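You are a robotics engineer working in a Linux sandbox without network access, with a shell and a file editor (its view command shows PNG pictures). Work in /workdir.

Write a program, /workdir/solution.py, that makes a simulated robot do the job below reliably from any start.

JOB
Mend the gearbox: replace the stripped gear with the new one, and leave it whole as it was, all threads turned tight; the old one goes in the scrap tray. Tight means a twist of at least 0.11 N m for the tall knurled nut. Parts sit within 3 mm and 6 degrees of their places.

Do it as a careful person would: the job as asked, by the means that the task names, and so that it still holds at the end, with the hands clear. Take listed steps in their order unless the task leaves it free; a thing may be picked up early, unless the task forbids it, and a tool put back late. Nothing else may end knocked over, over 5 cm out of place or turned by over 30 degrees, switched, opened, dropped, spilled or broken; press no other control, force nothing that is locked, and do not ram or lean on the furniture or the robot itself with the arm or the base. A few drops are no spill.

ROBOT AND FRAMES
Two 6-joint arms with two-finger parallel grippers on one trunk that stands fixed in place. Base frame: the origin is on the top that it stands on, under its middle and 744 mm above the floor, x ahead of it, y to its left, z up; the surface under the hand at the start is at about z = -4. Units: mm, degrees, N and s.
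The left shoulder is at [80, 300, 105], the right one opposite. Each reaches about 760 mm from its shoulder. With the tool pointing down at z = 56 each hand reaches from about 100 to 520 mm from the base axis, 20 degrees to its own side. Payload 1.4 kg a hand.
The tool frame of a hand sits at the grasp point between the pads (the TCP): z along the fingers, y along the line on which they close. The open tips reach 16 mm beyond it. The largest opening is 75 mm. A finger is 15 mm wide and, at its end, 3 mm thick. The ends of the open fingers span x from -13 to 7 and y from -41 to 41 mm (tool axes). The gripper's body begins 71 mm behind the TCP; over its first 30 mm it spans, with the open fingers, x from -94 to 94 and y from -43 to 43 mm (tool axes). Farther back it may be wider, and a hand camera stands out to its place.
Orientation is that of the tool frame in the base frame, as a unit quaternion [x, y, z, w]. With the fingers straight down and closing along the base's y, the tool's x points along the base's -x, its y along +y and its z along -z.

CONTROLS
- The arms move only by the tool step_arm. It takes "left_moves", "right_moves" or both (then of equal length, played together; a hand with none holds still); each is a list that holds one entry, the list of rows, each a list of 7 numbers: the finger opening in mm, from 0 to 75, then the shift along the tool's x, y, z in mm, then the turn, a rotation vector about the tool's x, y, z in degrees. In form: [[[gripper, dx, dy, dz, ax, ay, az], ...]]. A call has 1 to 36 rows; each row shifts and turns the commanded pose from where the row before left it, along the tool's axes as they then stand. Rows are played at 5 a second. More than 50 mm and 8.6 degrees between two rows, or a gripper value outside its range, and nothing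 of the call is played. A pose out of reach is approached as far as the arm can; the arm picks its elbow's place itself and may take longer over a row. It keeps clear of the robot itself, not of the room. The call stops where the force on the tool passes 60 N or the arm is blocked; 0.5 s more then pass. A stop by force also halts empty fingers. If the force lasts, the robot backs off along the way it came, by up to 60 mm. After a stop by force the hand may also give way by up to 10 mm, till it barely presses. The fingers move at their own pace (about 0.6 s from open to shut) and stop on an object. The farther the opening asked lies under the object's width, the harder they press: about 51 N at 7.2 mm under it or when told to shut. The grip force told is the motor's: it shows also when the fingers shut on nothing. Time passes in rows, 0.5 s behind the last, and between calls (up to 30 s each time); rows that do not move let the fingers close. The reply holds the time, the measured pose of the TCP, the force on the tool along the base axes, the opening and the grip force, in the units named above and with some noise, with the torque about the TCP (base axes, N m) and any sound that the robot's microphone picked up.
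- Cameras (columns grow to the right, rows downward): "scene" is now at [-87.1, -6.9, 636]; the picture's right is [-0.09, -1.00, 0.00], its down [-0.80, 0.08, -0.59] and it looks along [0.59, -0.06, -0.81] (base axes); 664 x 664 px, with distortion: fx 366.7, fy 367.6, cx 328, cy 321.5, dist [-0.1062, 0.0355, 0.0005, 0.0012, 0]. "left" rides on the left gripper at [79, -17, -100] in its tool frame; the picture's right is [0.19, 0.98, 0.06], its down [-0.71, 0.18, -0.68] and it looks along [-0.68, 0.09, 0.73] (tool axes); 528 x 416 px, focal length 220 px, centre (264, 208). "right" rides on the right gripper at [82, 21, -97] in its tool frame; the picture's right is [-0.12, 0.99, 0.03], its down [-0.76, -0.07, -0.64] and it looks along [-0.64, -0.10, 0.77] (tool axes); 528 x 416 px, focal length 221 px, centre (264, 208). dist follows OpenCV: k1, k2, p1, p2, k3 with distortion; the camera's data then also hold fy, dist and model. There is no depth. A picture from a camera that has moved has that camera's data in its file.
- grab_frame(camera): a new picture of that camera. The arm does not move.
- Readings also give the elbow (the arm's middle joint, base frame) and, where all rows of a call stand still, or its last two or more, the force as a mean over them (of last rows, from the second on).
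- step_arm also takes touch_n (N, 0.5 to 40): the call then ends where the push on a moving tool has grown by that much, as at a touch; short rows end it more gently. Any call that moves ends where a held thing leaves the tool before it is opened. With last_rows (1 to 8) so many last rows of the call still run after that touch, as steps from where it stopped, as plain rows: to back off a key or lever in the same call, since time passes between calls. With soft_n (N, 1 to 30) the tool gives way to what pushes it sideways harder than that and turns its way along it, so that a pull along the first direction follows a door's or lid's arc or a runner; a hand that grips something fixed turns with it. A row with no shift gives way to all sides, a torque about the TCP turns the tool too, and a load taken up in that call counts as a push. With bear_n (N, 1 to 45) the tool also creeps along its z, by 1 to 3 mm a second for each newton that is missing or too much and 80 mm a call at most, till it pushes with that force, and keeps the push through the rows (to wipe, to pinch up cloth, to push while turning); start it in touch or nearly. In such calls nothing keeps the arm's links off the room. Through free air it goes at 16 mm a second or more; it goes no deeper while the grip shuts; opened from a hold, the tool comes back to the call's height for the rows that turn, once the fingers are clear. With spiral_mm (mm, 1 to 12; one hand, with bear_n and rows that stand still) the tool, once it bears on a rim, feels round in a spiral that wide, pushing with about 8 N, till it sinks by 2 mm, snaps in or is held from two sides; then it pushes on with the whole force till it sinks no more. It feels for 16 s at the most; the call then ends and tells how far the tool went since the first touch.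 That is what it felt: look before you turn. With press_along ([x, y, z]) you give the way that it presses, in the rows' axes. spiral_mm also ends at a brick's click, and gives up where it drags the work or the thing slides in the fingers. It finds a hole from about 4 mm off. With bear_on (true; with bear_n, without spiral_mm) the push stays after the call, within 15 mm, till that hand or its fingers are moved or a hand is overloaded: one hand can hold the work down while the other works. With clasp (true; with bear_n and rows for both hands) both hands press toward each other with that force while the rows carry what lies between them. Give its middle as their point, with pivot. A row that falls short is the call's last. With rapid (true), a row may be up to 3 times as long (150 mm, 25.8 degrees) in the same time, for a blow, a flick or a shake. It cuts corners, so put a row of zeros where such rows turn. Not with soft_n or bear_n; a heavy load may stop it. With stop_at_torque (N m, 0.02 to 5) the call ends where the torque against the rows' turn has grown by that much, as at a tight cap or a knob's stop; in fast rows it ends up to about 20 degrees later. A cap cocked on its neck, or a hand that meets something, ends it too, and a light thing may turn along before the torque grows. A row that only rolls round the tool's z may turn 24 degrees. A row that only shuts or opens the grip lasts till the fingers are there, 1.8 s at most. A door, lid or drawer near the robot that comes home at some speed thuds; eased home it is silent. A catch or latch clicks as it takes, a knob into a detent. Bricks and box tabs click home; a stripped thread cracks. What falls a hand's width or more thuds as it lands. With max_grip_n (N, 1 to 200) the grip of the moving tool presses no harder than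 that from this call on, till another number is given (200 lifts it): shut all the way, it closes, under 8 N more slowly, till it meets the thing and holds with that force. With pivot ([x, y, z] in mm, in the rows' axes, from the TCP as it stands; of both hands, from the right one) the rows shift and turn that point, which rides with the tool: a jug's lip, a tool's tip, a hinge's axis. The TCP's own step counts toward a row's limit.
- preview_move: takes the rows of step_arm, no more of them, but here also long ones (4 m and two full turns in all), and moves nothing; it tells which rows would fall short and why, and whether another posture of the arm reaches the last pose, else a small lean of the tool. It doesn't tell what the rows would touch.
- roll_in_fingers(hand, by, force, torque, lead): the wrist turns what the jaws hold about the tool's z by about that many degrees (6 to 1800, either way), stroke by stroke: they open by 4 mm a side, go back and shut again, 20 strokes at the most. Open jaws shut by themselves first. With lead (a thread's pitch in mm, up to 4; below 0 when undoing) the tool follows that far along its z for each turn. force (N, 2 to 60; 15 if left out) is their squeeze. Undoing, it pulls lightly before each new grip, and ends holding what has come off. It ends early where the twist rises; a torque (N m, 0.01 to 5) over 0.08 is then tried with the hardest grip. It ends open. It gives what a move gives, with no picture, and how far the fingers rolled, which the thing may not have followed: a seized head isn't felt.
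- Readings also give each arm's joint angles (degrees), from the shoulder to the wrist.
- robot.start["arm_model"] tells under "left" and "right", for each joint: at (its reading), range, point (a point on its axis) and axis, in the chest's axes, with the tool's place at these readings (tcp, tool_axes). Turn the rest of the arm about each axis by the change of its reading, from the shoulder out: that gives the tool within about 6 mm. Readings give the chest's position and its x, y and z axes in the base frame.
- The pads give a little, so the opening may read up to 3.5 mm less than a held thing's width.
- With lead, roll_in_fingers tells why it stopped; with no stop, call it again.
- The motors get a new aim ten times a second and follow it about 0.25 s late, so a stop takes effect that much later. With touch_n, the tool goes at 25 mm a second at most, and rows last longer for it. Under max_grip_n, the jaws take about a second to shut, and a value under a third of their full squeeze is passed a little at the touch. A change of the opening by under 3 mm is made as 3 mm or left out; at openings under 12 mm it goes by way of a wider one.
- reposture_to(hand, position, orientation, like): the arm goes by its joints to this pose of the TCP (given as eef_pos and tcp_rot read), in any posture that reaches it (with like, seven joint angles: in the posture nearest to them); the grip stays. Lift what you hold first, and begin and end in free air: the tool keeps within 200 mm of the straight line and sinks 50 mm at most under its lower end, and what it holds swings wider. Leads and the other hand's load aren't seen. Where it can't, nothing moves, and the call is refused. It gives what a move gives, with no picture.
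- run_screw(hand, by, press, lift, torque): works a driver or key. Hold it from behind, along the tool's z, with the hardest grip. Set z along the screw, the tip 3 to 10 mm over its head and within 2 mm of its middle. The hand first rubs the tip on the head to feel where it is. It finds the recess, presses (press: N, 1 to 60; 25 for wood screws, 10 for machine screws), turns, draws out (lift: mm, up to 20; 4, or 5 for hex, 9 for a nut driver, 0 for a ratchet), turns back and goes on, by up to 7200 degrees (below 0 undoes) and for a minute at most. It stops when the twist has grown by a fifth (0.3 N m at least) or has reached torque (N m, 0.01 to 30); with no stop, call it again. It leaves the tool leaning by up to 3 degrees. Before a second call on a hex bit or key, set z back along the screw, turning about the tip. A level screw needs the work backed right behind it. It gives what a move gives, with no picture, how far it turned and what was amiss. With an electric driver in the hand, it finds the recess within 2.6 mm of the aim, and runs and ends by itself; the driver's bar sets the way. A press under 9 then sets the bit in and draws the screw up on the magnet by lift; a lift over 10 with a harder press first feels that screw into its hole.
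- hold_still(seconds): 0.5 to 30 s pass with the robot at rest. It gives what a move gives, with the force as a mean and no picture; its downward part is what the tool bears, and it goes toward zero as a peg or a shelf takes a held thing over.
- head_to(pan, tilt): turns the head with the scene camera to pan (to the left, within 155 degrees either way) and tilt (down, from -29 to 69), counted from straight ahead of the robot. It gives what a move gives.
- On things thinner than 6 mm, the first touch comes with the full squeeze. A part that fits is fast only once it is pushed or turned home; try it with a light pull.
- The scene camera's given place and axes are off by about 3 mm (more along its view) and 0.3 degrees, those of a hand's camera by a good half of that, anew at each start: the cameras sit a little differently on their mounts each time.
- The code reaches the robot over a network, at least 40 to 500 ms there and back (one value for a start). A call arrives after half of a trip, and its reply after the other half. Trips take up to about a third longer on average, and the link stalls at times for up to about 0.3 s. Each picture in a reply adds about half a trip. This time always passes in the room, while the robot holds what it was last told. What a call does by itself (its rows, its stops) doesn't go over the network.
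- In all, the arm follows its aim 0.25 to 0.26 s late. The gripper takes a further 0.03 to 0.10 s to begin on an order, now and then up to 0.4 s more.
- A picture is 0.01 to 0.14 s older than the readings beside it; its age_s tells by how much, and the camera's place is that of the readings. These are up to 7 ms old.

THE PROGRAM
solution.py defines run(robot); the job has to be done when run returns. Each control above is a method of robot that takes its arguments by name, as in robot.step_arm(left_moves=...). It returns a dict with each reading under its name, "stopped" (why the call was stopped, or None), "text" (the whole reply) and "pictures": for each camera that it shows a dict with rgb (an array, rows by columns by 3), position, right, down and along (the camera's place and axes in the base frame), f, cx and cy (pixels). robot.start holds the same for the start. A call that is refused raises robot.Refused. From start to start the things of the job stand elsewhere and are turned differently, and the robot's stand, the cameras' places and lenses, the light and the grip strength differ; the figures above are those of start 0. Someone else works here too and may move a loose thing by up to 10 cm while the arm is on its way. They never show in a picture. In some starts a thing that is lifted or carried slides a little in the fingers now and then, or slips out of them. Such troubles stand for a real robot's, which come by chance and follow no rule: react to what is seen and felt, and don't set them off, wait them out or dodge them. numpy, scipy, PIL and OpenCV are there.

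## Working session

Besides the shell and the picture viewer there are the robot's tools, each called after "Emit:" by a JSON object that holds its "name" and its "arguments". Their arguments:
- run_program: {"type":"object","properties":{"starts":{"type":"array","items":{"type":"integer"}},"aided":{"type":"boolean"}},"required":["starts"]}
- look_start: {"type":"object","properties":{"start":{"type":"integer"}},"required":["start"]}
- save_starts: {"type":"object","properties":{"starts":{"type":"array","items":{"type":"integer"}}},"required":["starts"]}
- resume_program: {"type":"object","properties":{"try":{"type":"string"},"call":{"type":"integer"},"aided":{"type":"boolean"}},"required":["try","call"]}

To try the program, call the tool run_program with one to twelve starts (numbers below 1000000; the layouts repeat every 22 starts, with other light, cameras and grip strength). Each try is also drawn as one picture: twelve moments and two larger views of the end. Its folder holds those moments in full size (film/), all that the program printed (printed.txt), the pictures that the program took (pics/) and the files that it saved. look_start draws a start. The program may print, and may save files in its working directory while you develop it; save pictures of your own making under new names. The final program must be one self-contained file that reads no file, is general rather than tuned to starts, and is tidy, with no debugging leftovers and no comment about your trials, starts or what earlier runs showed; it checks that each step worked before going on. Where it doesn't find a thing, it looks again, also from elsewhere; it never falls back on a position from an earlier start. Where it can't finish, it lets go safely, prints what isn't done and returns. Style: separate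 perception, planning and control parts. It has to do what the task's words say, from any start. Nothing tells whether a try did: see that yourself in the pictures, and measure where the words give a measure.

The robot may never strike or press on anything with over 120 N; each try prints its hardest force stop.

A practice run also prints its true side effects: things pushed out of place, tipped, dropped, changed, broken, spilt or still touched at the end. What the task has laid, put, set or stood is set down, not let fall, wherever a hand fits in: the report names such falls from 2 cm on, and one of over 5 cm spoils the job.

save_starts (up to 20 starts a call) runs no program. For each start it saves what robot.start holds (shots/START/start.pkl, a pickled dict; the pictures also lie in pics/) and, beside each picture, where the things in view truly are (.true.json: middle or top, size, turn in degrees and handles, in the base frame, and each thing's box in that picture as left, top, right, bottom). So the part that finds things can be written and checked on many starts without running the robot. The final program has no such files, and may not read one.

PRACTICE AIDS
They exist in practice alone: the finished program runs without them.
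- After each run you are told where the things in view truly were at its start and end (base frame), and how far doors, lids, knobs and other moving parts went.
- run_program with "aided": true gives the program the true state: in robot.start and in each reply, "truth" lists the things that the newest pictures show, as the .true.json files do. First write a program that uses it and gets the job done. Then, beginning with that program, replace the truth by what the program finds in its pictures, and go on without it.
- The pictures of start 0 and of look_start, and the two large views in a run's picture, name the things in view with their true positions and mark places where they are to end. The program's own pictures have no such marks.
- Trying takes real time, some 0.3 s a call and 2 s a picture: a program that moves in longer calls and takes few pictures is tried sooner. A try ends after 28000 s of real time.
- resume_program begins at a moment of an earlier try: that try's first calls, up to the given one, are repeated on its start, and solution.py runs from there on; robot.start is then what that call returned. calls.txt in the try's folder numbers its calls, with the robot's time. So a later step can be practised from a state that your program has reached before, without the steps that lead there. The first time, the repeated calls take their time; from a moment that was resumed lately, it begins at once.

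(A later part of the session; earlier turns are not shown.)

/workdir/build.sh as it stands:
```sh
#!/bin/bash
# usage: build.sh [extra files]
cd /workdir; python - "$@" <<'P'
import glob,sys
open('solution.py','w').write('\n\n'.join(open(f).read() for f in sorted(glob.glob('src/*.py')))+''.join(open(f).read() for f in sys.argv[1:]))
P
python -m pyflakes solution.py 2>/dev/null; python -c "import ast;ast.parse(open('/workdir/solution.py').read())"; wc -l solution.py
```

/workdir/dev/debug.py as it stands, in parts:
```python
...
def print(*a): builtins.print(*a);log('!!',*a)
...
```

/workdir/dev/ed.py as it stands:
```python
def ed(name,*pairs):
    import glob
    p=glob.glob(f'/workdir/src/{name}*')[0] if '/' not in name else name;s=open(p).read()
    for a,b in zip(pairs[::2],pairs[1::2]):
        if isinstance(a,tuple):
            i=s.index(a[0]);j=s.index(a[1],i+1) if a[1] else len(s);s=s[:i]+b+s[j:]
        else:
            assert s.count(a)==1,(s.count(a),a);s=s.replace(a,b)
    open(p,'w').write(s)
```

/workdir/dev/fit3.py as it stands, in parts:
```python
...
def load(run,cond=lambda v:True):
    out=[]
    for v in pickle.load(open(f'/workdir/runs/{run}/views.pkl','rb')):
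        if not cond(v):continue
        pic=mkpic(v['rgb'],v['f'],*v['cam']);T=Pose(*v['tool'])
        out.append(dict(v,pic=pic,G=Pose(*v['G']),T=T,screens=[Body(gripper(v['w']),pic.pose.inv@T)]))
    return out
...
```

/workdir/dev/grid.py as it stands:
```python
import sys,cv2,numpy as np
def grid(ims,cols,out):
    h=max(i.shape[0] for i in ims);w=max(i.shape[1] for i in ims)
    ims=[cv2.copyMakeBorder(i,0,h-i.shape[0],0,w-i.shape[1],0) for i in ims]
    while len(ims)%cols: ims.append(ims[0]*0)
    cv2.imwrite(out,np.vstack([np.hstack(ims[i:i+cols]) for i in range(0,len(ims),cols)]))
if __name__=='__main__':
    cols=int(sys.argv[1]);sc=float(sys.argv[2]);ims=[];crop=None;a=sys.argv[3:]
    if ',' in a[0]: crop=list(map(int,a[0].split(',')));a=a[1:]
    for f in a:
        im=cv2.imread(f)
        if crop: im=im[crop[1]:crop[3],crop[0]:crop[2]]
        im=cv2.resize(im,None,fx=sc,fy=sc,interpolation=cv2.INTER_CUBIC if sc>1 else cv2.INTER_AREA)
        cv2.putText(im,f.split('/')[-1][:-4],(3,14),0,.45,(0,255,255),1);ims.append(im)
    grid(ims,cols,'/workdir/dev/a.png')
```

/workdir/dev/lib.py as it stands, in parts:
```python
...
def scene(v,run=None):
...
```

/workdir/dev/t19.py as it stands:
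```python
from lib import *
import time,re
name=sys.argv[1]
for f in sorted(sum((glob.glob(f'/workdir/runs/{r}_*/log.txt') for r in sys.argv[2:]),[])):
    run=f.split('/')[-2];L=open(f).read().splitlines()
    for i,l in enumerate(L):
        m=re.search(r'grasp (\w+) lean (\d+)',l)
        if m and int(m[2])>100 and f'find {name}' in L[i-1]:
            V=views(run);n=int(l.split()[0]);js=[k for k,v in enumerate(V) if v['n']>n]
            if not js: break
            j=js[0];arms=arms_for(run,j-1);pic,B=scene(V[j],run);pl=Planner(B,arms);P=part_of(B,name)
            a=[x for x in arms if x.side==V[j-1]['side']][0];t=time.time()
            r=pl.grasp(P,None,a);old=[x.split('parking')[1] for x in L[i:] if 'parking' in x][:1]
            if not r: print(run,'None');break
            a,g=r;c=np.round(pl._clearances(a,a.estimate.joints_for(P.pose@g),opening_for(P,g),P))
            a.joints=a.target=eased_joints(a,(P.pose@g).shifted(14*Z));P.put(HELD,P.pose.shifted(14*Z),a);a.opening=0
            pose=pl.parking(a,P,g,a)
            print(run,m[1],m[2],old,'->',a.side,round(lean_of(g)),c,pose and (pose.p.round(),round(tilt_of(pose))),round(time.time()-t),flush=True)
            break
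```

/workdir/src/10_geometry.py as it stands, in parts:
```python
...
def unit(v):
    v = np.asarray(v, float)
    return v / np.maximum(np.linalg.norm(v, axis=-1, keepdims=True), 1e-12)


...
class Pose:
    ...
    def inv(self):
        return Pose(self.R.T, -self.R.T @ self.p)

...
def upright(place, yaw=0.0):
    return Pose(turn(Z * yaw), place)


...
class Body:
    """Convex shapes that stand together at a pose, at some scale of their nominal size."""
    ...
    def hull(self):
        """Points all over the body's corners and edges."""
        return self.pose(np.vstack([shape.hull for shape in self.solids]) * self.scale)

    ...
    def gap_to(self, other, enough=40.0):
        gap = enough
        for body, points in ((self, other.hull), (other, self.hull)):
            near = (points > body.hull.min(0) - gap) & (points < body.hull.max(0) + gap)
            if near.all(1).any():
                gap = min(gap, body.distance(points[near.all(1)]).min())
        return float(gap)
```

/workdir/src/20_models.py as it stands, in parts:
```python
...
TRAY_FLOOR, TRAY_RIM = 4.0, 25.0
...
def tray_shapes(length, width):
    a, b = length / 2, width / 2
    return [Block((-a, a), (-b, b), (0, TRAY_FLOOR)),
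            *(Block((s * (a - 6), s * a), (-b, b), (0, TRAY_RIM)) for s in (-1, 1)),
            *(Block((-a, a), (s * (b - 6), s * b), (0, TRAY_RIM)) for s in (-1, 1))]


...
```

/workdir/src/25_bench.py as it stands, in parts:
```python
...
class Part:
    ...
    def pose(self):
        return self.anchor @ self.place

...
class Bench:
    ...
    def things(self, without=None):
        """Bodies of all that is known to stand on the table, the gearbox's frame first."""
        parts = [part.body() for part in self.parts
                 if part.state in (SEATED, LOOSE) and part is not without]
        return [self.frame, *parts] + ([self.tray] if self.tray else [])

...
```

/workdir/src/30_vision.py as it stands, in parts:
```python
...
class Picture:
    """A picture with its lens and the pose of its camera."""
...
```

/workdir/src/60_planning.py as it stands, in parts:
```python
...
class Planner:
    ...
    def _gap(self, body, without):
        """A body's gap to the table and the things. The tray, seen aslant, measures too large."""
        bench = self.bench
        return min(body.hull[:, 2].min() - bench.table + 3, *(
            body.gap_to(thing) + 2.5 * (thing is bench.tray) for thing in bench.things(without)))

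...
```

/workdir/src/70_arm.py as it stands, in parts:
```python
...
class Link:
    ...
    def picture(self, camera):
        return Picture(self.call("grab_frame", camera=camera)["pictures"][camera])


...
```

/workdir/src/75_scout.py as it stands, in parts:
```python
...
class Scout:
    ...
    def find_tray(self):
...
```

Emit:
{"name": "run_program", "arguments": {"starts": [24,26,36,22,28,30,31,33,34,35,37,38], "aided": true}}

```text
start 24: the program ran to its end; ended at 4907 s after 2958 calls; force stops 0; side effects: none; picture: runs/030_start24/film.png
truly, at the start (base frame, mm): new gear middle [136.0, -21.0, 2.0], turned -174.0 degrees; gearbox lid middle [228.0, 48.0, 72.0], turned -85.0 degrees; tall knurled nut middle [225.0, 94.0, 75.0], turned -85.0 degrees; tall knurled nut middle [232.0, 1.0, 75.0], turned -85.0 degrees; scrap top [335.0, -157.0, -5.0], turned -85.0 degrees; scrap tray middle [335.0, -157.0, 4.0], turned -85.0 degrees; gearbox leaflet middle [513.0, 88.0, 130.0], turned -92.0 degrees
truly, at the end (base frame, mm): new gear middle [224.0, 58.0, 58.0], turned 161.0 degrees; gearbox lid middle [121.0, 79.0, 5.0], turned 99.0 degrees; tall knurled nut middle [105.0, -93.0, 4.0], turned -108.0 degrees; tall knurled nut middle [210.0, -61.0, 4.0], turned -69.0 degrees; stripped gear middle [336.0, -157.0, 6.0], turned -136.0 degrees; scrap top [335.0, -157.0, -5.0], turned -85.0 degrees; scrap tray middle [335.0, -157.0, 4.0], turned -85.0 degrees; gearbox leaflet middle [513.0, 88.0, 130.0], turned -92.0 degrees
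Trouble: the held thing left the tool.
Trouble: the held thing left the tool.
Trouble: no grip on the lid brings it to its place.
Trouble: no grip on the lid brings it to its place.
Trouble: no grip on the lid brings it to its place.
Trouble: no grip on the lid brings it to its place.
Trouble: no grip on the lid brings it to its place.
Trouble: no grip on the lid brings it to its place.
Trouble: no grip on the lid brings it to its place.
Not done: fit the lid, screw on the inner nut, screw on the outer nut.

start 26: the program ran to its end; ended at 947 s after 794 calls; force stops 0; side effects: none; picture: runs/030_start26/film.png
truly, at the start (base frame, mm): new gear middle [217.0, 112.0, 6.0], turned 177.0 degrees; gearbox lid middle [289.0, 142.0, 78.0], turned -87.0 degrees; tall knurled nut middle [287.0, 189.0, 82.0], turned 153.0 degrees; tall knurled nut middle [292.0, 94.0, 82.0], turned 94.0 degrees; scrap top [369.0, 4.0, -2.0], turned -163.0 degrees; gearbox leaflet middle [589.0, 135.0, 125.0], turned -88.0 degrees; scrap tray middle [369.0, 4.0, 8.0], turned -163.0 degrees
truly, at the end (base frame, mm): gearbox lid middle [289.0, 143.0, 77.0], turned -88.0 degrees; tall knurled nut middle [287.0, 189.0, 80.0], turned -88.0 degrees; tall knurled nut middle [292.0, 94.0, 80.0], turned -132.0 degrees; stripped gear middle [368.0, 6.0, 10.0], turned -102.0 degrees; scrap top [369.0, 4.0, -2.0], turned -163.0 degrees; scrap tray middle [369.0, 4.0, 8.0], turned -163.0 degrees; gearbox leaflet middle [589.0, 135.0, 125.0], turned -88.0 degrees
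Trouble: the held thing left the tool.
Trouble: the held thing left the tool.
The inner nut is tight, at 0.23 N m.
The outer nut is tight, at 0.25 N m.
The gearbox is mended.

start 36: the program ran to its end; ended at 1346 s after 837 calls; force stops 0; side effects: none; picture: runs/030_start36/film.png
truly, at the start (base frame, mm): new gear middle [103.0, -8.0, 7.0], turned 141.0 degrees; gearbox lid middle [212.0, 54.0, 76.0], turned -96.0 degrees; tall knurled nut middle [217.0, 99.0, 80.0], turned -14.0 degrees; tall knurled nut middle [208.0, 8.0, 80.0], turned 177.0 degrees; scrap top [271.0, -84.0, -1.0], turned 92.0 degrees; scrap tray middle [271.0, -84.0, 9.0], turned 92.0 degrees; gearbox leaflet middle [458.0, -70.0, 119.0], turned -98.0 degrees
truly, at the end (base frame, mm): gearbox lid middle [211.0, 53.0, 76.0], turned -96.0 degrees; tall knurled nut middle [217.0, 99.0, 79.0], turned -126.0 degrees; tall knurled nut middle [208.0, 8.0, 79.0], turned -113.0 degrees; stripped gear middle [274.0, -88.0, 11.0], turned -179.0 degrees; scrap top [275.0, -84.0, -1.0], turned 89.0 degrees; scrap tray middle [275.0, -84.0, 9.0], turned 89.0 degrees; gearbox leaflet middle [458.0, -70.0, 119.0], turned -98.0 degrees
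Trouble: the held thing left the tool.
Trouble: the fingers met something on their way to the outer nut.
Trouble: the held thing left the tool.
The inner nut is tight, at 0.21 N m.
The outer nut is tight, at 0.38 N m.
The gearbox is mended.

start 22: the program ran to its end; ended at 1255 s after 978 calls; force stops 0; side effects: none; picture: runs/030_start22/film.png
truly, at the start (base frame, mm): new gear middle [262.0, -15.0, 7.0], turned 78.0 degrees; gearbox lid middle [326.0, 124.0, 75.0], turned -96.0 degrees; tall knurled nut middle [332.0, 169.0, 78.0], turned -96.0 degrees; tall knurled nut middle [321.0, 79.0, 78.0], turned -96.0 degrees; scrap top [388.0, -29.0, 0.0], turned 103.0 degrees; scrap tray middle [388.0, -29.0, 9.0], turned 103.0 degrees; gearbox leaflet middle [614.0, 94.0, 124.0], turned -86.0 degrees
truly, at the end (base frame, mm): gearbox lid middle [326.0, 124.0, 75.0], turned -97.0 degrees; tall knurled nut middle [332.0, 169.0, 78.0], turned 134.0 degrees; tall knurled nut middle [321.0, 79.0, 78.0], turned 133.0 degrees; stripped gear middle [390.0, -29.0, 11.0], turned 173.0 degrees; scrap top [388.0, -29.0, 0.0], turned 103.0 degrees; scrap tray middle [388.0, -29.0, 9.0], turned 103.0 degrees
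Trouble: the held thing left the tool.
Trouble: the held thing left the tool.
The inner nut is tight, at 0.29 N m.
The outer nut is tight, at 0.30 N m.
The gearbox is mended.

start 28: the program ran to its end; ended at 1013 s after 605 calls; force stops 1, the hardest at 64 N; side effects: none; picture: runs/030_start28/film.png
truly, at the start (base frame, mm): new gear middle [240.0, -34.0, 8.0], turned 72.0 degrees; gearbox lid middle [321.0, 46.0, 77.0], turned -87.0 degrees; tall knurled nut middle [319.0, 92.0, 80.0], turned -87.0 degrees; tall knurled nut middle [323.0, 0.0, 80.0], turned 19.0 degrees; scrap top [427.0, -179.0, 0.0], turned -93.0 degrees; scrap tray middle [427.0, -179.0, 9.0], turned -93.0 degrees; gearbox leaflet middle [577.0, 192.0, 131.0], turned -91.0 degrees
truly, at the end (base frame, mm): new gear middle [240.0, -34.0, 8.0], turned 72.0 degrees; gearbox lid middle [321.0, 46.0, 77.0], turned -87.0 degrees; tall knurled nut middle [55.0, 188.0, 4.0], turned 94.0 degrees; tall knurled nut middle [166.0, -57.0, 10.0], turned -126.0 degrees; scrap top [427.0, -179.0, 0.0], turned -93.0 degrees; scrap tray middle [427.0, -179.0, 9.0], turned -93.0 degrees; gearbox leaflet middle [577.0, 192.0, 131.0], turned -91.0 degrees
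Trouble: the held thing left the tool.
Trouble: the left hand stopped: stopped in row 1 (left hand): the arm was blocked (hand on the robot's body); the commanded pose is now the measured one.
Trouble: no hand gets at the inner nut.
Trouble: the fingers met something on their way to the inner nut.
Trouble: the fingers met something on their way to the inner nut.
Trouble: the fingers met something on their way to the inner nut.
Trouble: the fingers met something on their way to the inner nut.
Trouble: the left hand stopped: stopped in row 1 (left hand): the force on the tool passed its limit at 64 N (the readings are from after the stop) (hand on the robot's body); the commanded pose is now the measured one.
Not done: take off the inner nut, take off the lid, scrap the stripped gear, fit the new gear, fit the lid, screw on the inner nut, screw on the outer nut.

start 30: the program ran to its end; ended at 1012 s after 865 calls; force stops 0; side effects: none; picture: runs/030_start30/film.png
truly, at the start (base frame, mm): new gear middle [172.0, -117.0, 2.0], turned -82.0 degrees; gearbox lid middle [255.0, 15.0, 72.0], turned -94.0 degrees; tall knurled nut middle [258.0, 62.0, 75.0], turned -94.0 degrees; tall knurled nut middle [251.0, -31.0, 76.0], turned -153.0 degrees; scrap top [290.0, -179.0, -6.0], turned 18.0 degrees; scrap tray middle [290.0, -179.0, 4.0], turned 18.0 degrees; gearbox leaflet middle [522.0, -49.0, 118.0], turned -103.0 degrees
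truly, at the end (base frame, mm): gearbox lid middle [255.0, 16.0, 72.0], turned -94.0 degrees; tall knurled nut middle [258.0, 62.0, 75.0], turned -40.0 degrees; tall knurled nut middle [251.0, -31.0, 75.0], turned 60.0 degrees; stripped gear middle [292.0, -179.0, 6.0], turned -42.0 degrees; scrap top [290.0, -179.0, -6.0], turned 18.0 degrees; scrap tray middle [290.0, -179.0, 4.0], turned 18.0 degrees; gearbox leaflet middle [522.0, -49.0, 118.0], turned -103.0 degrees
Trouble: the held thing left the tool.
Trouble: the held thing left the tool.
The inner nut is tight, at 0.21 N m.
The outer nut is tight, at 0.29 N m.
The gearbox is mended.

start 31: the program ran to its end; ended at 984 s after 803 calls; force stops 0; side effects: none; picture: runs/030_start31/film.png
truly, at the start (base frame, mm): new gear middle [225.0, -4.0, 8.0], turned 69.0 degrees; gearbox lid middle [310.0, 70.0, 75.0], turned -96.0 degrees; tall knurled nut middle [315.0, 115.0, 78.0], turned 63.0 degrees; tall knurled nut middle [305.0, 25.0, 78.0], turned -96.0 degrees; scrap top [339.0, -98.0, 0.0], turned 87.0 degrees; scrap tray middle [339.0, -98.0, 10.0], turned 87.0 degrees; gearbox leaflet middle [567.0, 15.0, 134.0], turned -92.0 degrees
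truly, at the end (base frame, mm): gearbox lid middle [310.0, 70.0, 75.0], turned -96.0 degrees; tall knurled nut middle [315.0, 115.0, 78.0], turned 166.0 degrees; tall knurled nut middle [305.0, 25.0, 78.0], turned 125.0 degrees; stripped gear middle [340.0, -100.0, 11.0], turned -34.0 degrees; scrap top [339.0, -98.0, 0.0], turned 87.0 degrees; scrap tray middle [339.0, -98.0, 10.0], turned 87.0 degrees
Trouble: the held thing left the tool.
Trouble: the held thing left the tool.
The inner nut is tight, at 0.29 N m.
The outer nut is tight, at 0.25 N m.
The gearbox is mended.

start 33: the program ran to its end; ended at 1394 s after 964 calls; force stops 0; side effects: none; picture: runs/030_start33/film.png
truly, at the start (base frame, mm): new gear middle [209.0, 88.0, 10.0], turned 0.0 degrees; gearbox lid middle [332.0, 87.0, 79.0], turned -94.0 degrees; tall knurled nut middle [335.0, 134.0, 82.0], turned -94.0 degrees; tall knurled nut middle [329.0, 41.0, 84.0], turned 109.0 degrees; scrap top [330.0, -128.0, 2.0], turned -133.0 degrees; scrap tray middle [330.0, -128.0, 12.0], turned -133.0 degrees; gearbox leaflet middle [604.0, -26.0, 135.0], turned -88.0 degrees
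truly, at the end (base frame, mm): gearbox lid middle [332.0, 87.0, 79.0], turned -94.0 degrees; tall knurled nut middle [335.0, 134.0, 82.0], turned -136.0 degrees; tall knurled nut middle [329.0, 41.0, 82.0], turned -33.0 degrees; stripped gear middle [337.0, -125.0, 14.0], turned -45.0 degrees; scrap top [337.0, -124.0, 2.0], turned -133.0 degrees; scrap tray middle [337.0, -124.0, 12.0], turned -133.0 degrees
Trouble: the held thing left the tool.
Trouble: the fingers met something on their way to the stripped gear.
The inner nut is tight, at 0.21 N m.
Trouble: the held thing left the tool.
The outer nut is tight, at 0.21 N m.
The gearbox is mended.

start 34: the program ran to its end; ended at 991 s after 801 calls; force stops 0; side effects: none; picture: runs/030_start34/film.png
truly, at the start (base frame, mm): new gear middle [155.0, -85.0, 7.0], turned -167.0 degrees; gearbox lid middle [321.0, 111.0, 75.0], turned -89.0 degrees; tall knurled nut middle [320.0, 157.0, 78.0], turned -89.0 degrees; tall knurled nut middle [321.0, 66.0, 78.0], turned 13.0 degrees; scrap top [418.0, -108.0, -1.0], turned -88.0 degrees; scrap tray middle [418.0, -108.0, 9.0], turned -88.0 degrees; gearbox leaflet middle [601.0, 163.0, 122.0], turned -84.0 degrees
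truly, at the end (base frame, mm): gearbox lid middle [320.0, 112.0, 75.0], turned -89.0 degrees; tall knurled nut middle [320.0, 157.0, 78.0], turned -142.0 degrees; tall knurled nut middle [321.0, 66.0, 78.0], turned -70.0 degrees; stripped gear middle [419.0, -111.0, 11.0], turned -101.0 degrees; scrap top [418.0, -108.0, -1.0], turned -88.0 degrees; scrap tray middle [418.0, -108.0, 9.0], turned -88.0 degrees; gearbox leaflet middle [601.0, 163.0, 122.0], turned -84.0 degrees
Trouble: the held thing left the tool.
Trouble: the held thing left the tool.
The inner nut is tight, at 0.21 N m.
The outer nut is tight, at 0.28 N m.
The gearbox is mended.

start 35: the program ran to its end; ended at 993 s after 857 calls; force stops 0; side effects: none; picture: runs/030_start35/film.png
truly, at the start (base frame, mm): new gear middle [134.0, 24.0, 3.0], turned -22.0 degrees; gearbox lid middle [295.0, 27.0, 75.0], turned -87.0 degrees; tall knurled nut middle [293.0, 74.0, 79.0], turned 7.0 degrees; tall knurled nut middle [298.0, -21.0, 78.0], turned 174.0 degrees; scrap top [379.0, -154.0, -5.0], turned -70.0 degrees; scrap tray middle [379.0, -154.0, 4.0], turned -70.0 degrees; gearbox leaflet middle [612.0, -4.0, 122.0], turned -84.0 degrees
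truly, at the end (base frame, mm): gearbox lid middle [295.0, 26.0, 75.0], turned -87.0 degrees; tall knurled nut middle [293.0, 74.0, 78.0], turned 9.0 degrees; tall knurled nut middle [298.0, -21.0, 78.0], turned -146.0 degrees; stripped gear middle [381.0, -154.0, 7.0], turned -178.0 degrees; scrap top [379.0, -154.0, -5.0], turned -70.0 degrees; scrap tray middle [379.0, -154.0, 4.0], turned -70.0 degrees
Trouble: the held thing left the tool.
Trouble: the held thing left the tool.
The inner nut is tight, at 0.35 N m.
Trouble: the left hand fell short of its aim.
The outer nut is tight, at 0.35 N m.
The gearbox is mended.

start 37: the program ran to its end; ended at 1237 s after 811 calls; force stops 0; side effects: none; picture: runs/030_start37/film.png
truly, at the start (base frame, mm): new gear middle [167.0, -6.0, 8.0], turned -28.0 degrees; gearbox lid middle [232.0, 113.0, 80.0], turned -85.0 degrees; tall knurled nut middle [228.0, 161.0, 82.0], turned -85.0 degrees; tall knurled nut middle [237.0, 66.0, 82.0], turned -85.0 degrees; scrap top [305.0, -20.0, 0.0], turned -82.0 degrees; gearbox leaflet middle [507.0, 102.0, 125.0], turned -93.0 degrees; scrap tray middle [305.0, -20.0, 9.0], turned -82.0 degrees
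truly, at the end (base frame, mm): gearbox lid middle [232.0, 114.0, 79.0], turned -85.0 degrees; tall knurled nut middle [228.0, 161.0, 82.0], turned -118.0 degrees; tall knurled nut middle [237.0, 66.0, 82.0], turned -153.0 degrees; stripped gear middle [305.0, -19.0, 12.0], turned -133.0 degrees; scrap top [305.0, -20.0, 0.0], turned -82.0 degrees; gearbox leaflet middle [507.0, 102.0, 125.0], turned -93.0 degrees; scrap tray middle [305.0, -20.0, 9.0], turned -82.0 degrees
Trouble: the held thing left the tool.
Trouble: the held thing left the tool.
The inner nut is tight, at 0.30 N m.
The outer nut is tight, at 0.24 N m.
The gearbox is mended.

start 38: the program ran to its end; ended at 1352 s after 914 calls; force stops 0; side effects: none; picture: runs/030_start38/film.png
truly, at the start (base frame, mm): new gear middle [180.0, 75.0, 6.0], turned -126.0 degrees; gearbox lid middle [267.0, 126.0, 78.0], turned -85.0 degrees; tall knurled nut middle [262.0, 174.0, 81.0], turned 38.0 degrees; tall knurled nut middle [271.0, 79.0, 81.0], turned -85.0 degrees; scrap top [272.0, -48.0, -2.0], turned -98.0 degrees; gearbox leaflet middle [537.0, 199.0, 118.0], turned -93.0 degrees; scrap tray middle [272.0, -48.0, 8.0], turned -98.0 degrees
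truly, at the end (base frame, mm): gearbox lid middle [266.0, 127.0, 78.0], turned -85.0 degrees; tall knurled nut middle [262.0, 174.0, 81.0], turned -171.0 degrees; tall knurled nut middle [271.0, 79.0, 81.0], turned -6.0 degrees; stripped gear middle [273.0, -49.0, 10.0], turned -99.0 degrees; scrap top [272.0, -48.0, -2.0], turned -98.0 degrees; gearbox leaflet middle [537.0, 199.0, 118.0], turned -93.0 degrees; scrap tray middle [272.0, -48.0, 8.0], turned -98.0 degrees
Trouble: the held thing left the tool.
Trouble: the held thing left the tool.
Trouble: the new gear isn't where it should be.
The inner nut is tight, at 0.41 N m.
The outer nut is tight, at 0.55 N m.
The gearbox is mended.
```

```bash
cd /workdir && grep "leant on" runs/030*/log.txt | cut -c1-220 | head -8; for s in 28; do echo "== $s"; grep -A400 "FAULT drop" runs/030_start$s/log.txt | grep "grasp\|Trouble\|  > \|_measure" | cut -c1-210 | head -30; done; for s in 33 36; do echo "== $s"; grep -B9 "met something" runs/030_start$s/log.txt | grep -v " look [0-9]" | uniq| cut -c1-200; done; echo == 35;  grep -B8 -A6 "fell short" runs/030_start35/log.txt | cut -c1-220
```

```text
== 28
 165  292s  !! Trouble: the held thing left the tool.
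 196  338s    _measure inner nut lost [-131.5    9.3  134.1] tilt 0 | true-est [ -24.2 -267.5 -126.1] tilt 90 cpu 2.2
 220  369s    _measure inner nut lost [-131.5    9.3  134.1] tilt 0 | true-est [ -24.2 -267.5 -126.1] tilt 90 cpu 2.2
 256  422s    _measure inner nut lost [-131.5    9.3  134.1] tilt 0 | true-est [ -24.2 -267.5 -126.1] tilt 90 
 290  471s    _measure inner nut lost [-131.5    9.3  134.1] tilt 0 | true-est [ -24.2 -267.5 -126.1] tilt 90 cpu 1.1
 332  533s    _measure inner nut loose [-153.2 -260.5    8.9] tilt 95 | true-est [-2.5  2.3 -0.9] tilt 90 cpu 2.1
 333  533s     grasp left lean 123 world 29 roll -74 at [ 41.4 184.2   5.1] cpu 4.1
 344  568s       > stops so far: 1
 344  568s       > stopped in row 1 (left hand): the arm was blocked (hand on the robot's body); the commanded pose is now the measured one
 344  568s  !! Trouble: the left hand stopped: stopped in row 1 (left hand): the arm was blocked (hand on the robot's body); the commanded pose is now the measured one.
 345  569s     > stops so far: 1
 346  571s     > stops so far: 1
 347  572s     > stops so far: 1
 391  572s     grasp None cpu 4.4
 391  572s  !! Trouble: no hand gets at the inner nut.
 392  595s     > stops so far: 1
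 393  597s     > stops so far: 1
 394  606s      > stops so far: 1
 395  609s      > stops so far: 1
 401  620s       > stops so far: 1
 402  621s       > stops so far: 1
 404  625s       > stops so far: 1
 406  630s       > stops so far: 1
 413  638s        > stops so far: 1
 415  641s        > stops so far: 1
 417  647s        > stops so far: 1
 419  652s        > stops so far: 1
 421  654s        > stops so far: 1
 422  654s    _measure inner nut loose [-151.  -260.     6.8] tilt 91 | true-est [-4.7  1.8  1.2] tilt 90 cpu 2.5
 427  654s     grasp left lean 118 world 27 roll -74 at [ 41.9 182.3   1.9] cpu 3.6
== 33
 305  480s      look_round [ 374.8 -112.5   33.7] 5 cpu 1.1
 305  480s     _measure stripped gear loose [199.   43.5  15.6] tilt 121 | true-est [-1.3  1.4  1.4] tilt 123 cpu 1.8
 305  480s    find stripped gear loose [199.   43.5  15.6] tilt 121 | true-est [-1.3  1.4  1.4] tilt 123 cpu 9.2
 307  480s    grasp right lean 85 world 36 roll -19 at [ 377.2 -112.8   16.5] 
 309  485s       sight stripped gear 140 0.89 True [ 1.6  0.1 -0.1  0.  -0.   0.5]
 309  485s    confirm stripped gear moved [ 1.6  0.1 -0.1  0.  -0.   0.5] 
 316  495s  !! Trouble: the fingers met something on their way to the stripped gear.
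== 36
 137  252s      look_round [214.7 -20.6  24.2] 3 
 137  252s        sight outer nut 20 0.45 False [-1.2  0.3 -0.2 -0.   0.   0.4]
 137  252s        sight outer nut 40 0.97 True [ 1.5 -0.3  0.2 -0.   0.   0. ]
 137  252s        sight outer nut 72 0.98 True [-0.6 -0.5 -0.5 -0.   0.  -0.2]
 137  252s        sight outer nut 24 0.45 False [-0.3  0.3 -0.1 -0.   0.  -0. ]
 137  252s        sight outer nut 40 0.97 True [ 0.6  0.1  0.1 -0.   0.   0. ]
 137  252s        sight outer nut 72 1.00 True [-0.1 -0.1  0.  -0.1  0.  -0.1]
 137  252s     confirm outer nut moved [ 0.9 -0.7 -0.3 -0.   0.  -0.2] cpu 1.3
 147  268s  !! Trouble: the fingers met something on their way to the outer nut.
== 35
 723  832s   _let_go outer nut loose [46.8  0.9 89.1] tilt 0 | true-est [ 0.9 -0.7  1.9] tilt 0 w 29.1 
 724  832s    look 72 left fix [ 0.3  0.  -0.4 -0.1  0.2  0.1] s 0.992 drift [-0.1  0.1 -0.2]
 724  832s      sight outer nut 103 0.94 True [ 0.6  0.5 -1.7 -0.4  0.1 -0. ]
 724  832s   confirm outer nut moved [ 0.6  0.5 -1.7 -0.4  0.1 -0. ] 
 724  832s  tighten outer nut
 724  832s   stance left 14 lean 6 
 726  836s   look 73 left fix [-1.1 -0.8 -0.5  0.1 -0.1 -0.2] s 0.992 drift [-0.   0.1  0.1]
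 837  967s     > left hand out of reach, approached as far as the arm can: row 1 (row 1: the arm can't take that pose from this posture; short by 0.0 mm and 3.0 degrees)
 837  967s  !! Trouble: the left hand fell short of its aim.
 837  967s  recover
 840  970s  fit outer nut
 840  970s   find outer nut seated [47.6 -0.  85.1] tilt 0 | true-est [0.1 0.2 1.9] tilt 0 
 840  970s  tighten outer nut
 840  970s   stance left 14 lean 6 
 842  975s   look 74 left fix [-1.2 -0.5  0.1  0.1 -0.1 -0.2] s 0.992 drift [ 0.1 -0.2  0.1]
```

```bash
cd /workdir && grep "FAULT drop\|parking\|grasp\|_measure" runs/030_start24/log.txt | cut -c1-150 | sed -n '4,44p'
```

```text
 254  436s     grasp left lean 0 world 0 roll -29 at [227.7  48.9  61.4] 
 267  452s    parking [120.  75.  -5.] tilt 0 roll 49 
 268  455s    FAULT drop lid held [-16.8 -47.7 119.4] tilt 0 | true-est [ 0.1 -1.4  0.6] tilt 0 3 13
 301  507s    _measure lid loose [-20.  -95.1  14.9] tilt 180 | true-est [-0.7  0.2 -0.9] tilt 180 cpu 2.5
 304  507s     grasp right lean 138 world 42 roll 15 at [131.3  61.1  23.6] 
 317  528s     grasp right lean 138 world 42 roll 15 at [131.3  61.1  23.6] 
 328  548s    parking [ 491.2 -246.8   47.9] tilt 68 roll -123 
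 364  610s    _measure lid loose [347.5 224.9  12.8] tilt 0 | true-est [ 2.8 -2.9  1.2] tilt 0 
 371  610s    grasp right lean 8 world 8 roll 9 at [224.   59.2  51.1] cpu 2.8
 404  655s    grasp right lean 0 world 0 roll -12 at [135.2 -18.9  -4.7] 
 441  702s    grasp right lean 8 world 8 roll 55 at [ 479.8 -279.4   -5.9] cpu 1.2
 454  733s   FAULT drop lid held [ 84.5 -39.9 194.1] tilt 7 | true-est [-1.3 -2.8 -3.1] tilt 6 26 34
 487  784s    _measure lid loose [  88.8 -110.4   15.4] tilt 180 | true-est [-1.4  0.  -1.4] tilt 180 cpu 2.4
 490  784s    grasp right lean 174 world 6 roll -27 at [124.9 -48.5  24. ] 
 502  803s    parking [105.   90.   22.4] tilt 180 roll -124 
 543  878s     _measure lid loose [ -50.3 -118.8   15.1] tilt 180 | true-est [-0.6  0.5 -0.1] tilt 178 cpu 2.6
 544  878s    grasp left lean 135 world 45 roll 42 at [105.2  89.5  23.8] cpu 1.1
 559  912s    parking [105.   90.   22.3] tilt 180 roll 42 
 602  991s     _measure lid loose [ -44.9 -119.5   15.1] tilt 180 | true-est [-1.  -0.3 -0.1] tilt 179 cpu 2.4
 610  991s    grasp left lean 162 world 18 roll 41 at [105.   84.1  23.8] 
 622 1014s    parking [105.   90.   22.3] tilt 180 roll 41 
 660 1081s     _measure lid loose [ -51.3 -117.9   15.1] tilt 180 | true-est [-1.6 -0.3 -1.1] tilt 179 cpu 2.4
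 668 1081s    grasp right lean 165 world 15 roll 57 at [106.1  90.6  23.7] 
 681 1110s    parking [ 90.  105.   22.2] tilt 180 roll 86 
 722 1179s     _measure lid loose [ -67.  -133.    14.9] tilt 180 | true-est [-1.1  0.1 -0.9] tilt 180 cpu 2.7
 724 1179s    grasp left lean 132 world 48 roll -97 at [ 89.8 105.1  23.5] cpu 4.5
 747 1222s    parking [ 90.  105.   22.2] tilt 180 roll -97 cpu 1.2
 787 1299s     _measure lid loose [ -67.4 -130.8   15.6] tilt 179 | true-est [-1.6 -0.  -1.6] tilt 180 cpu 2.4
 790 1299s    grasp left lean 131 world 48 roll -98 at [ 92.  105.6  24.2] 
 807 1318s    parking [ 90.  105.   22.2] tilt 180 roll -97 cpu 1.2
 849 1396s    _measure lid loose [ -64.8 -131.6   15.8] tilt 180 | true-est [-3.3 -0.3 -0.8] tilt 180 cpu 2.2
 851 1396s    grasp left lean 132 world 48 roll -98 at [ 91.4 102.9  24.4] 
 872 1420s    parking [ 90.  105.   22.2] tilt 180 roll -97 cpu 1.2
 910 1494s     _measure lid loose [ -64.7 -131.5   15.8] tilt 180 | true-est [-2.3  0.5  0.2] tilt 179 cpu 2.2
 912 1494s    grasp left lean 132 world 48 roll -98 at [ 91.6 102.9  24.4] 
 929 1513s    parking [ 90.  105.   22.2] tilt 180 roll -98 cpu 1.1
 969 1592s     _measure lid loose [ -65.1 -131.8   15.7] tilt 180 | true-est [-3.  -0.1 -1.7] tilt 180 cpu 2.4
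 971 1592s    grasp left lean 132 world 48 roll -98 at [ 91.2 103.3  24.3] 
 993 1616s    parking [ 90.  105.   22.2] tilt 180 roll -98 cpu 1.2
1032 1694s     _measure lid loose [ -64.6 -131.8   15.8] tilt 180 | true-est [-2.4 -0.2 -1.8] tilt 180 cpu 2.3
1034 1694s    grasp left lean 132 world 48 roll -98 at [ 91.2 102.8  24.4] 
```

```bash
cd /workdir/dev && python - <<'E'
from ed import ed
ed('60','''    def _gap(self, body, without):
        """A body's gap to the table and the things. The tray, seen aslant, measures too large."""
        bench = self.bench
        return min(body.hull[:, 2].min() - bench.table + 3, *(
            body.gap_to(thing) + 2.5 * (thing is bench.tray) for thing in bench.things(without)))

''','','''        tips_gap, *hand_gaps = (self._gap(body, without) for body in (tips, hand, bulge))
''','''        things = bench.things(without)
        tips_gap, *hand_gaps = (min(body.hull[:, 2].min() - bench.table + 3,
                                    *(body.gap_to(thing) for thing in things))
                                for body in (tips, hand, bulge))
''','''        for tilt, spare in product([lying] if standing is None else [standing, lying], (15, 0)):
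''','''        spares = (15, 0) if part.round else (15, 0, -18)
        for tilt, spare in product([lying] if standing is None else [standing, lying], spares):
''')
ed('40','''            return Body(tray_shapes(*size), upright((*centre, table), yaw))
''','''            pose = upright((*centre, table), yaw)
            walls = 0.5 * TRAY_RIM * np.abs(unit(pose.inv(picture.pose.p))[:2])  # seen aslant
            return Body(tray_shapes(*(size - walls)), pose)
''')
E
cat > t20.py <<'E'
from lib import *
R=[]
for run in sorted(glob.glob('/workdir/runs/02[789]_start*')+glob.glob('/workdir/runs/030_start*')):
    run=os.path.basename(run);st=int(run.split('start')[1])
    f=glob.glob(f'/workdir/shots/{st}/**/*scene.true.json',recursive=True)
    if not f: continue
    t=json.load(open(f[0]));t=t if isinstance(t,list) else t.get('things',t)
    tr=[x for x in t if 'tray' in x['name']][0]
    j=json.load(open(f'/workdir/runs/{run}/pics/000_scene.json'));j['rgb']=cv2.imread(f'/workdir/runs/{run}/pics/000_scene.png')[...,::-1]
    b=find_tray(Picture(j),-5)
    if b is None: print(run,None);continue
    s=b.shapes[0].hull[:8].max(0)[:2]*2
    R.append(np.sort(s)[::-1]-tr['size'][:2])
R=np.array(R);print(len(R),R.mean(0),R.std(0),R.min(0),R.max(0))
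E
python t20.py; timeout 400 python t19.py lid 029 030
```

```text
48 [-0.67  2.34] [2.48 1.98] [-6.57 -2.82] [5.08 7.45]
029_start24 left 147 [' [ 90.  105.   22.4] tilt 180 roll 68 '] -> left 135 [24. 17.  7.] (array([98., 94., 48.]), 68) 2
030_start24 right 138 [' [ 491.2 -246.8   47.9] tilt 68 roll -123 '] -> right 138 [13. 11.  8.] (array([ 202., -135.,   48.]), 68) 3
```

```bash
cd /workdir && ./build.sh && awk 'length>100' solution.py; grep -n -i "truth\|debug\|fault injection\|pickle\|open(\|import " solution.py; grep -n "#" solution.py | grep -v "=====" | cut -c1-150; head -22 solution.py; cp solution.py bak/solution_031.py; rm -rf bak/src31; cp -r src bak/src31
```

```text
2284 solution.py
1:from contextlib import suppress
2:from functools import cached_property, lru_cache
3:from itertools import product, takewhile
5:import cv2
6:import numpy as np
7:from scipy import ndimage
8:from scipy.spatial.transform import Rotation
11:# Geometry
261:# Shapes of the things, in mm at their nominal size
263:# Gearbox frame: origin on the table midway between the studs, x away from the motor, z up.
264:# A part's frame has its origin in the middle of its underside.
309:# The robot's mast, and the plates and turrets of its arms, in the base frame.
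316:# The hand, in the tool's frame.
317:TIP, PAD = 15.0, 4.0  # the fingertips along z, and how far behind them a part is held
322:# A ball round the fifth joint that holds its motor, however the wrist is turned.
340:# What is known of the bench
350:    round = True     # looks the same however it is turned about its own axis
351:    rests = (0,)     # tilts at which it can lie: upright, the next best, and any others
352:    topples = 0      # from this tilt or less it falls back on its underside
354:    middle = 0       # height of its bulk
355:    proud = 0        # how far above its seat it stays when it is only slipped on
356:    tolerance = 0.9  # pixels by which its edges may miss its shapes
362:        self.tried = []  # its tilt, the arm and the tool's pose, of each grip since a good one
363:        self.place = Pose()  # from its seat if seated, from the tool if held, else from the base
504:# Perception: cameras and edges
520:        self.hands = []  # bodies of the robot that may be in the way
741:# Perception: the bench as the head's camera sees it
744:ROUGH_TABLE, ROUGH_SCALE = -5.0, 0.96  # first guesses, which the hands' cameras correct
812:            walls = 0.5 * TRAY_RIM * np.abs(unit(pose.inv(picture.pose.p))[:2])  # seen aslant
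870:# Perception: the parts
878:VIEW_DOUBT = doubt_of(0.6, 0.6, 0.4, 0.4)  # between the pictures of one hand
879:BORNE_OUT = 0.5  # how well several pictures have to agree with a pose
1003:    if isinstance(part, Gear) and tilt_of(guess) > 90:  # its disc alone fits either way up
1034:# Kinematics, and where the hands truly are
1101:    BACKLASH = np.array([0.13, 0, 0, 0, 0, 0])  # degrees by which a link trails its motor
1168:# Perception: what a hand's camera tells of the hand
1217:# Planning
1219:# A grip is the tool's pose in a part's frame. Its lean is about the line on which the
1220:# fingers close, so the pads stay flat on the part. A roll counts from the way to the arm's base.
1224:ROLLS = range(-119, 120, 17)  # out of step with the knurls, over which the twist ripples
1225:SQUARE = 25   # a grip that leans no more than this will do to fit a part
1226:DETOUR = 20   # the cost of having to put a part down on its way
1227:HOVER = 16    # a part that is to be put down is first brought this high over its spot
1228:SIDEWAYS = 360  # the arms hide what lies beyond them, so the hands stay within this y
1589:# Control: the arms
1628:    STIFFNESS = np.array([70, 65, 70, 10, 9, 10.0])  # N m a radian
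1629:    STICKING = np.array([0.17, 0.22, 0.15, 0.14, 0.2, 0.24])  # degrees
1788:# Control: getting about and looking
1953:# Control: handling the parts
1956:# Where to try a part that doesn't go on its pin, along the tool's x and y.
1964:    TIGHT, NOISE = 0.11, 0.06  # N m
2026:        short = arm.tool.p - arm.aim.p  # beside a fallen part, the fingertips may touch the table
2248:# The job
from contextlib import suppress
from functools import cached_property, lru_cache
from itertools import product, takewhile

import cv2
import numpy as np
from scipy import ndimage
from scipy.spatial.transform import Rotation

# =====================================================================================
# Geometry
# =====================================================================================

X, Y, Z = np.eye(3)


def unit(v):
    v = np.asarray(v, float)
    return v / np.maximum(np.linalg.norm(v, axis=-1, keepdims=True), 1e-12)


def wrap(angle, period=360.0):
```

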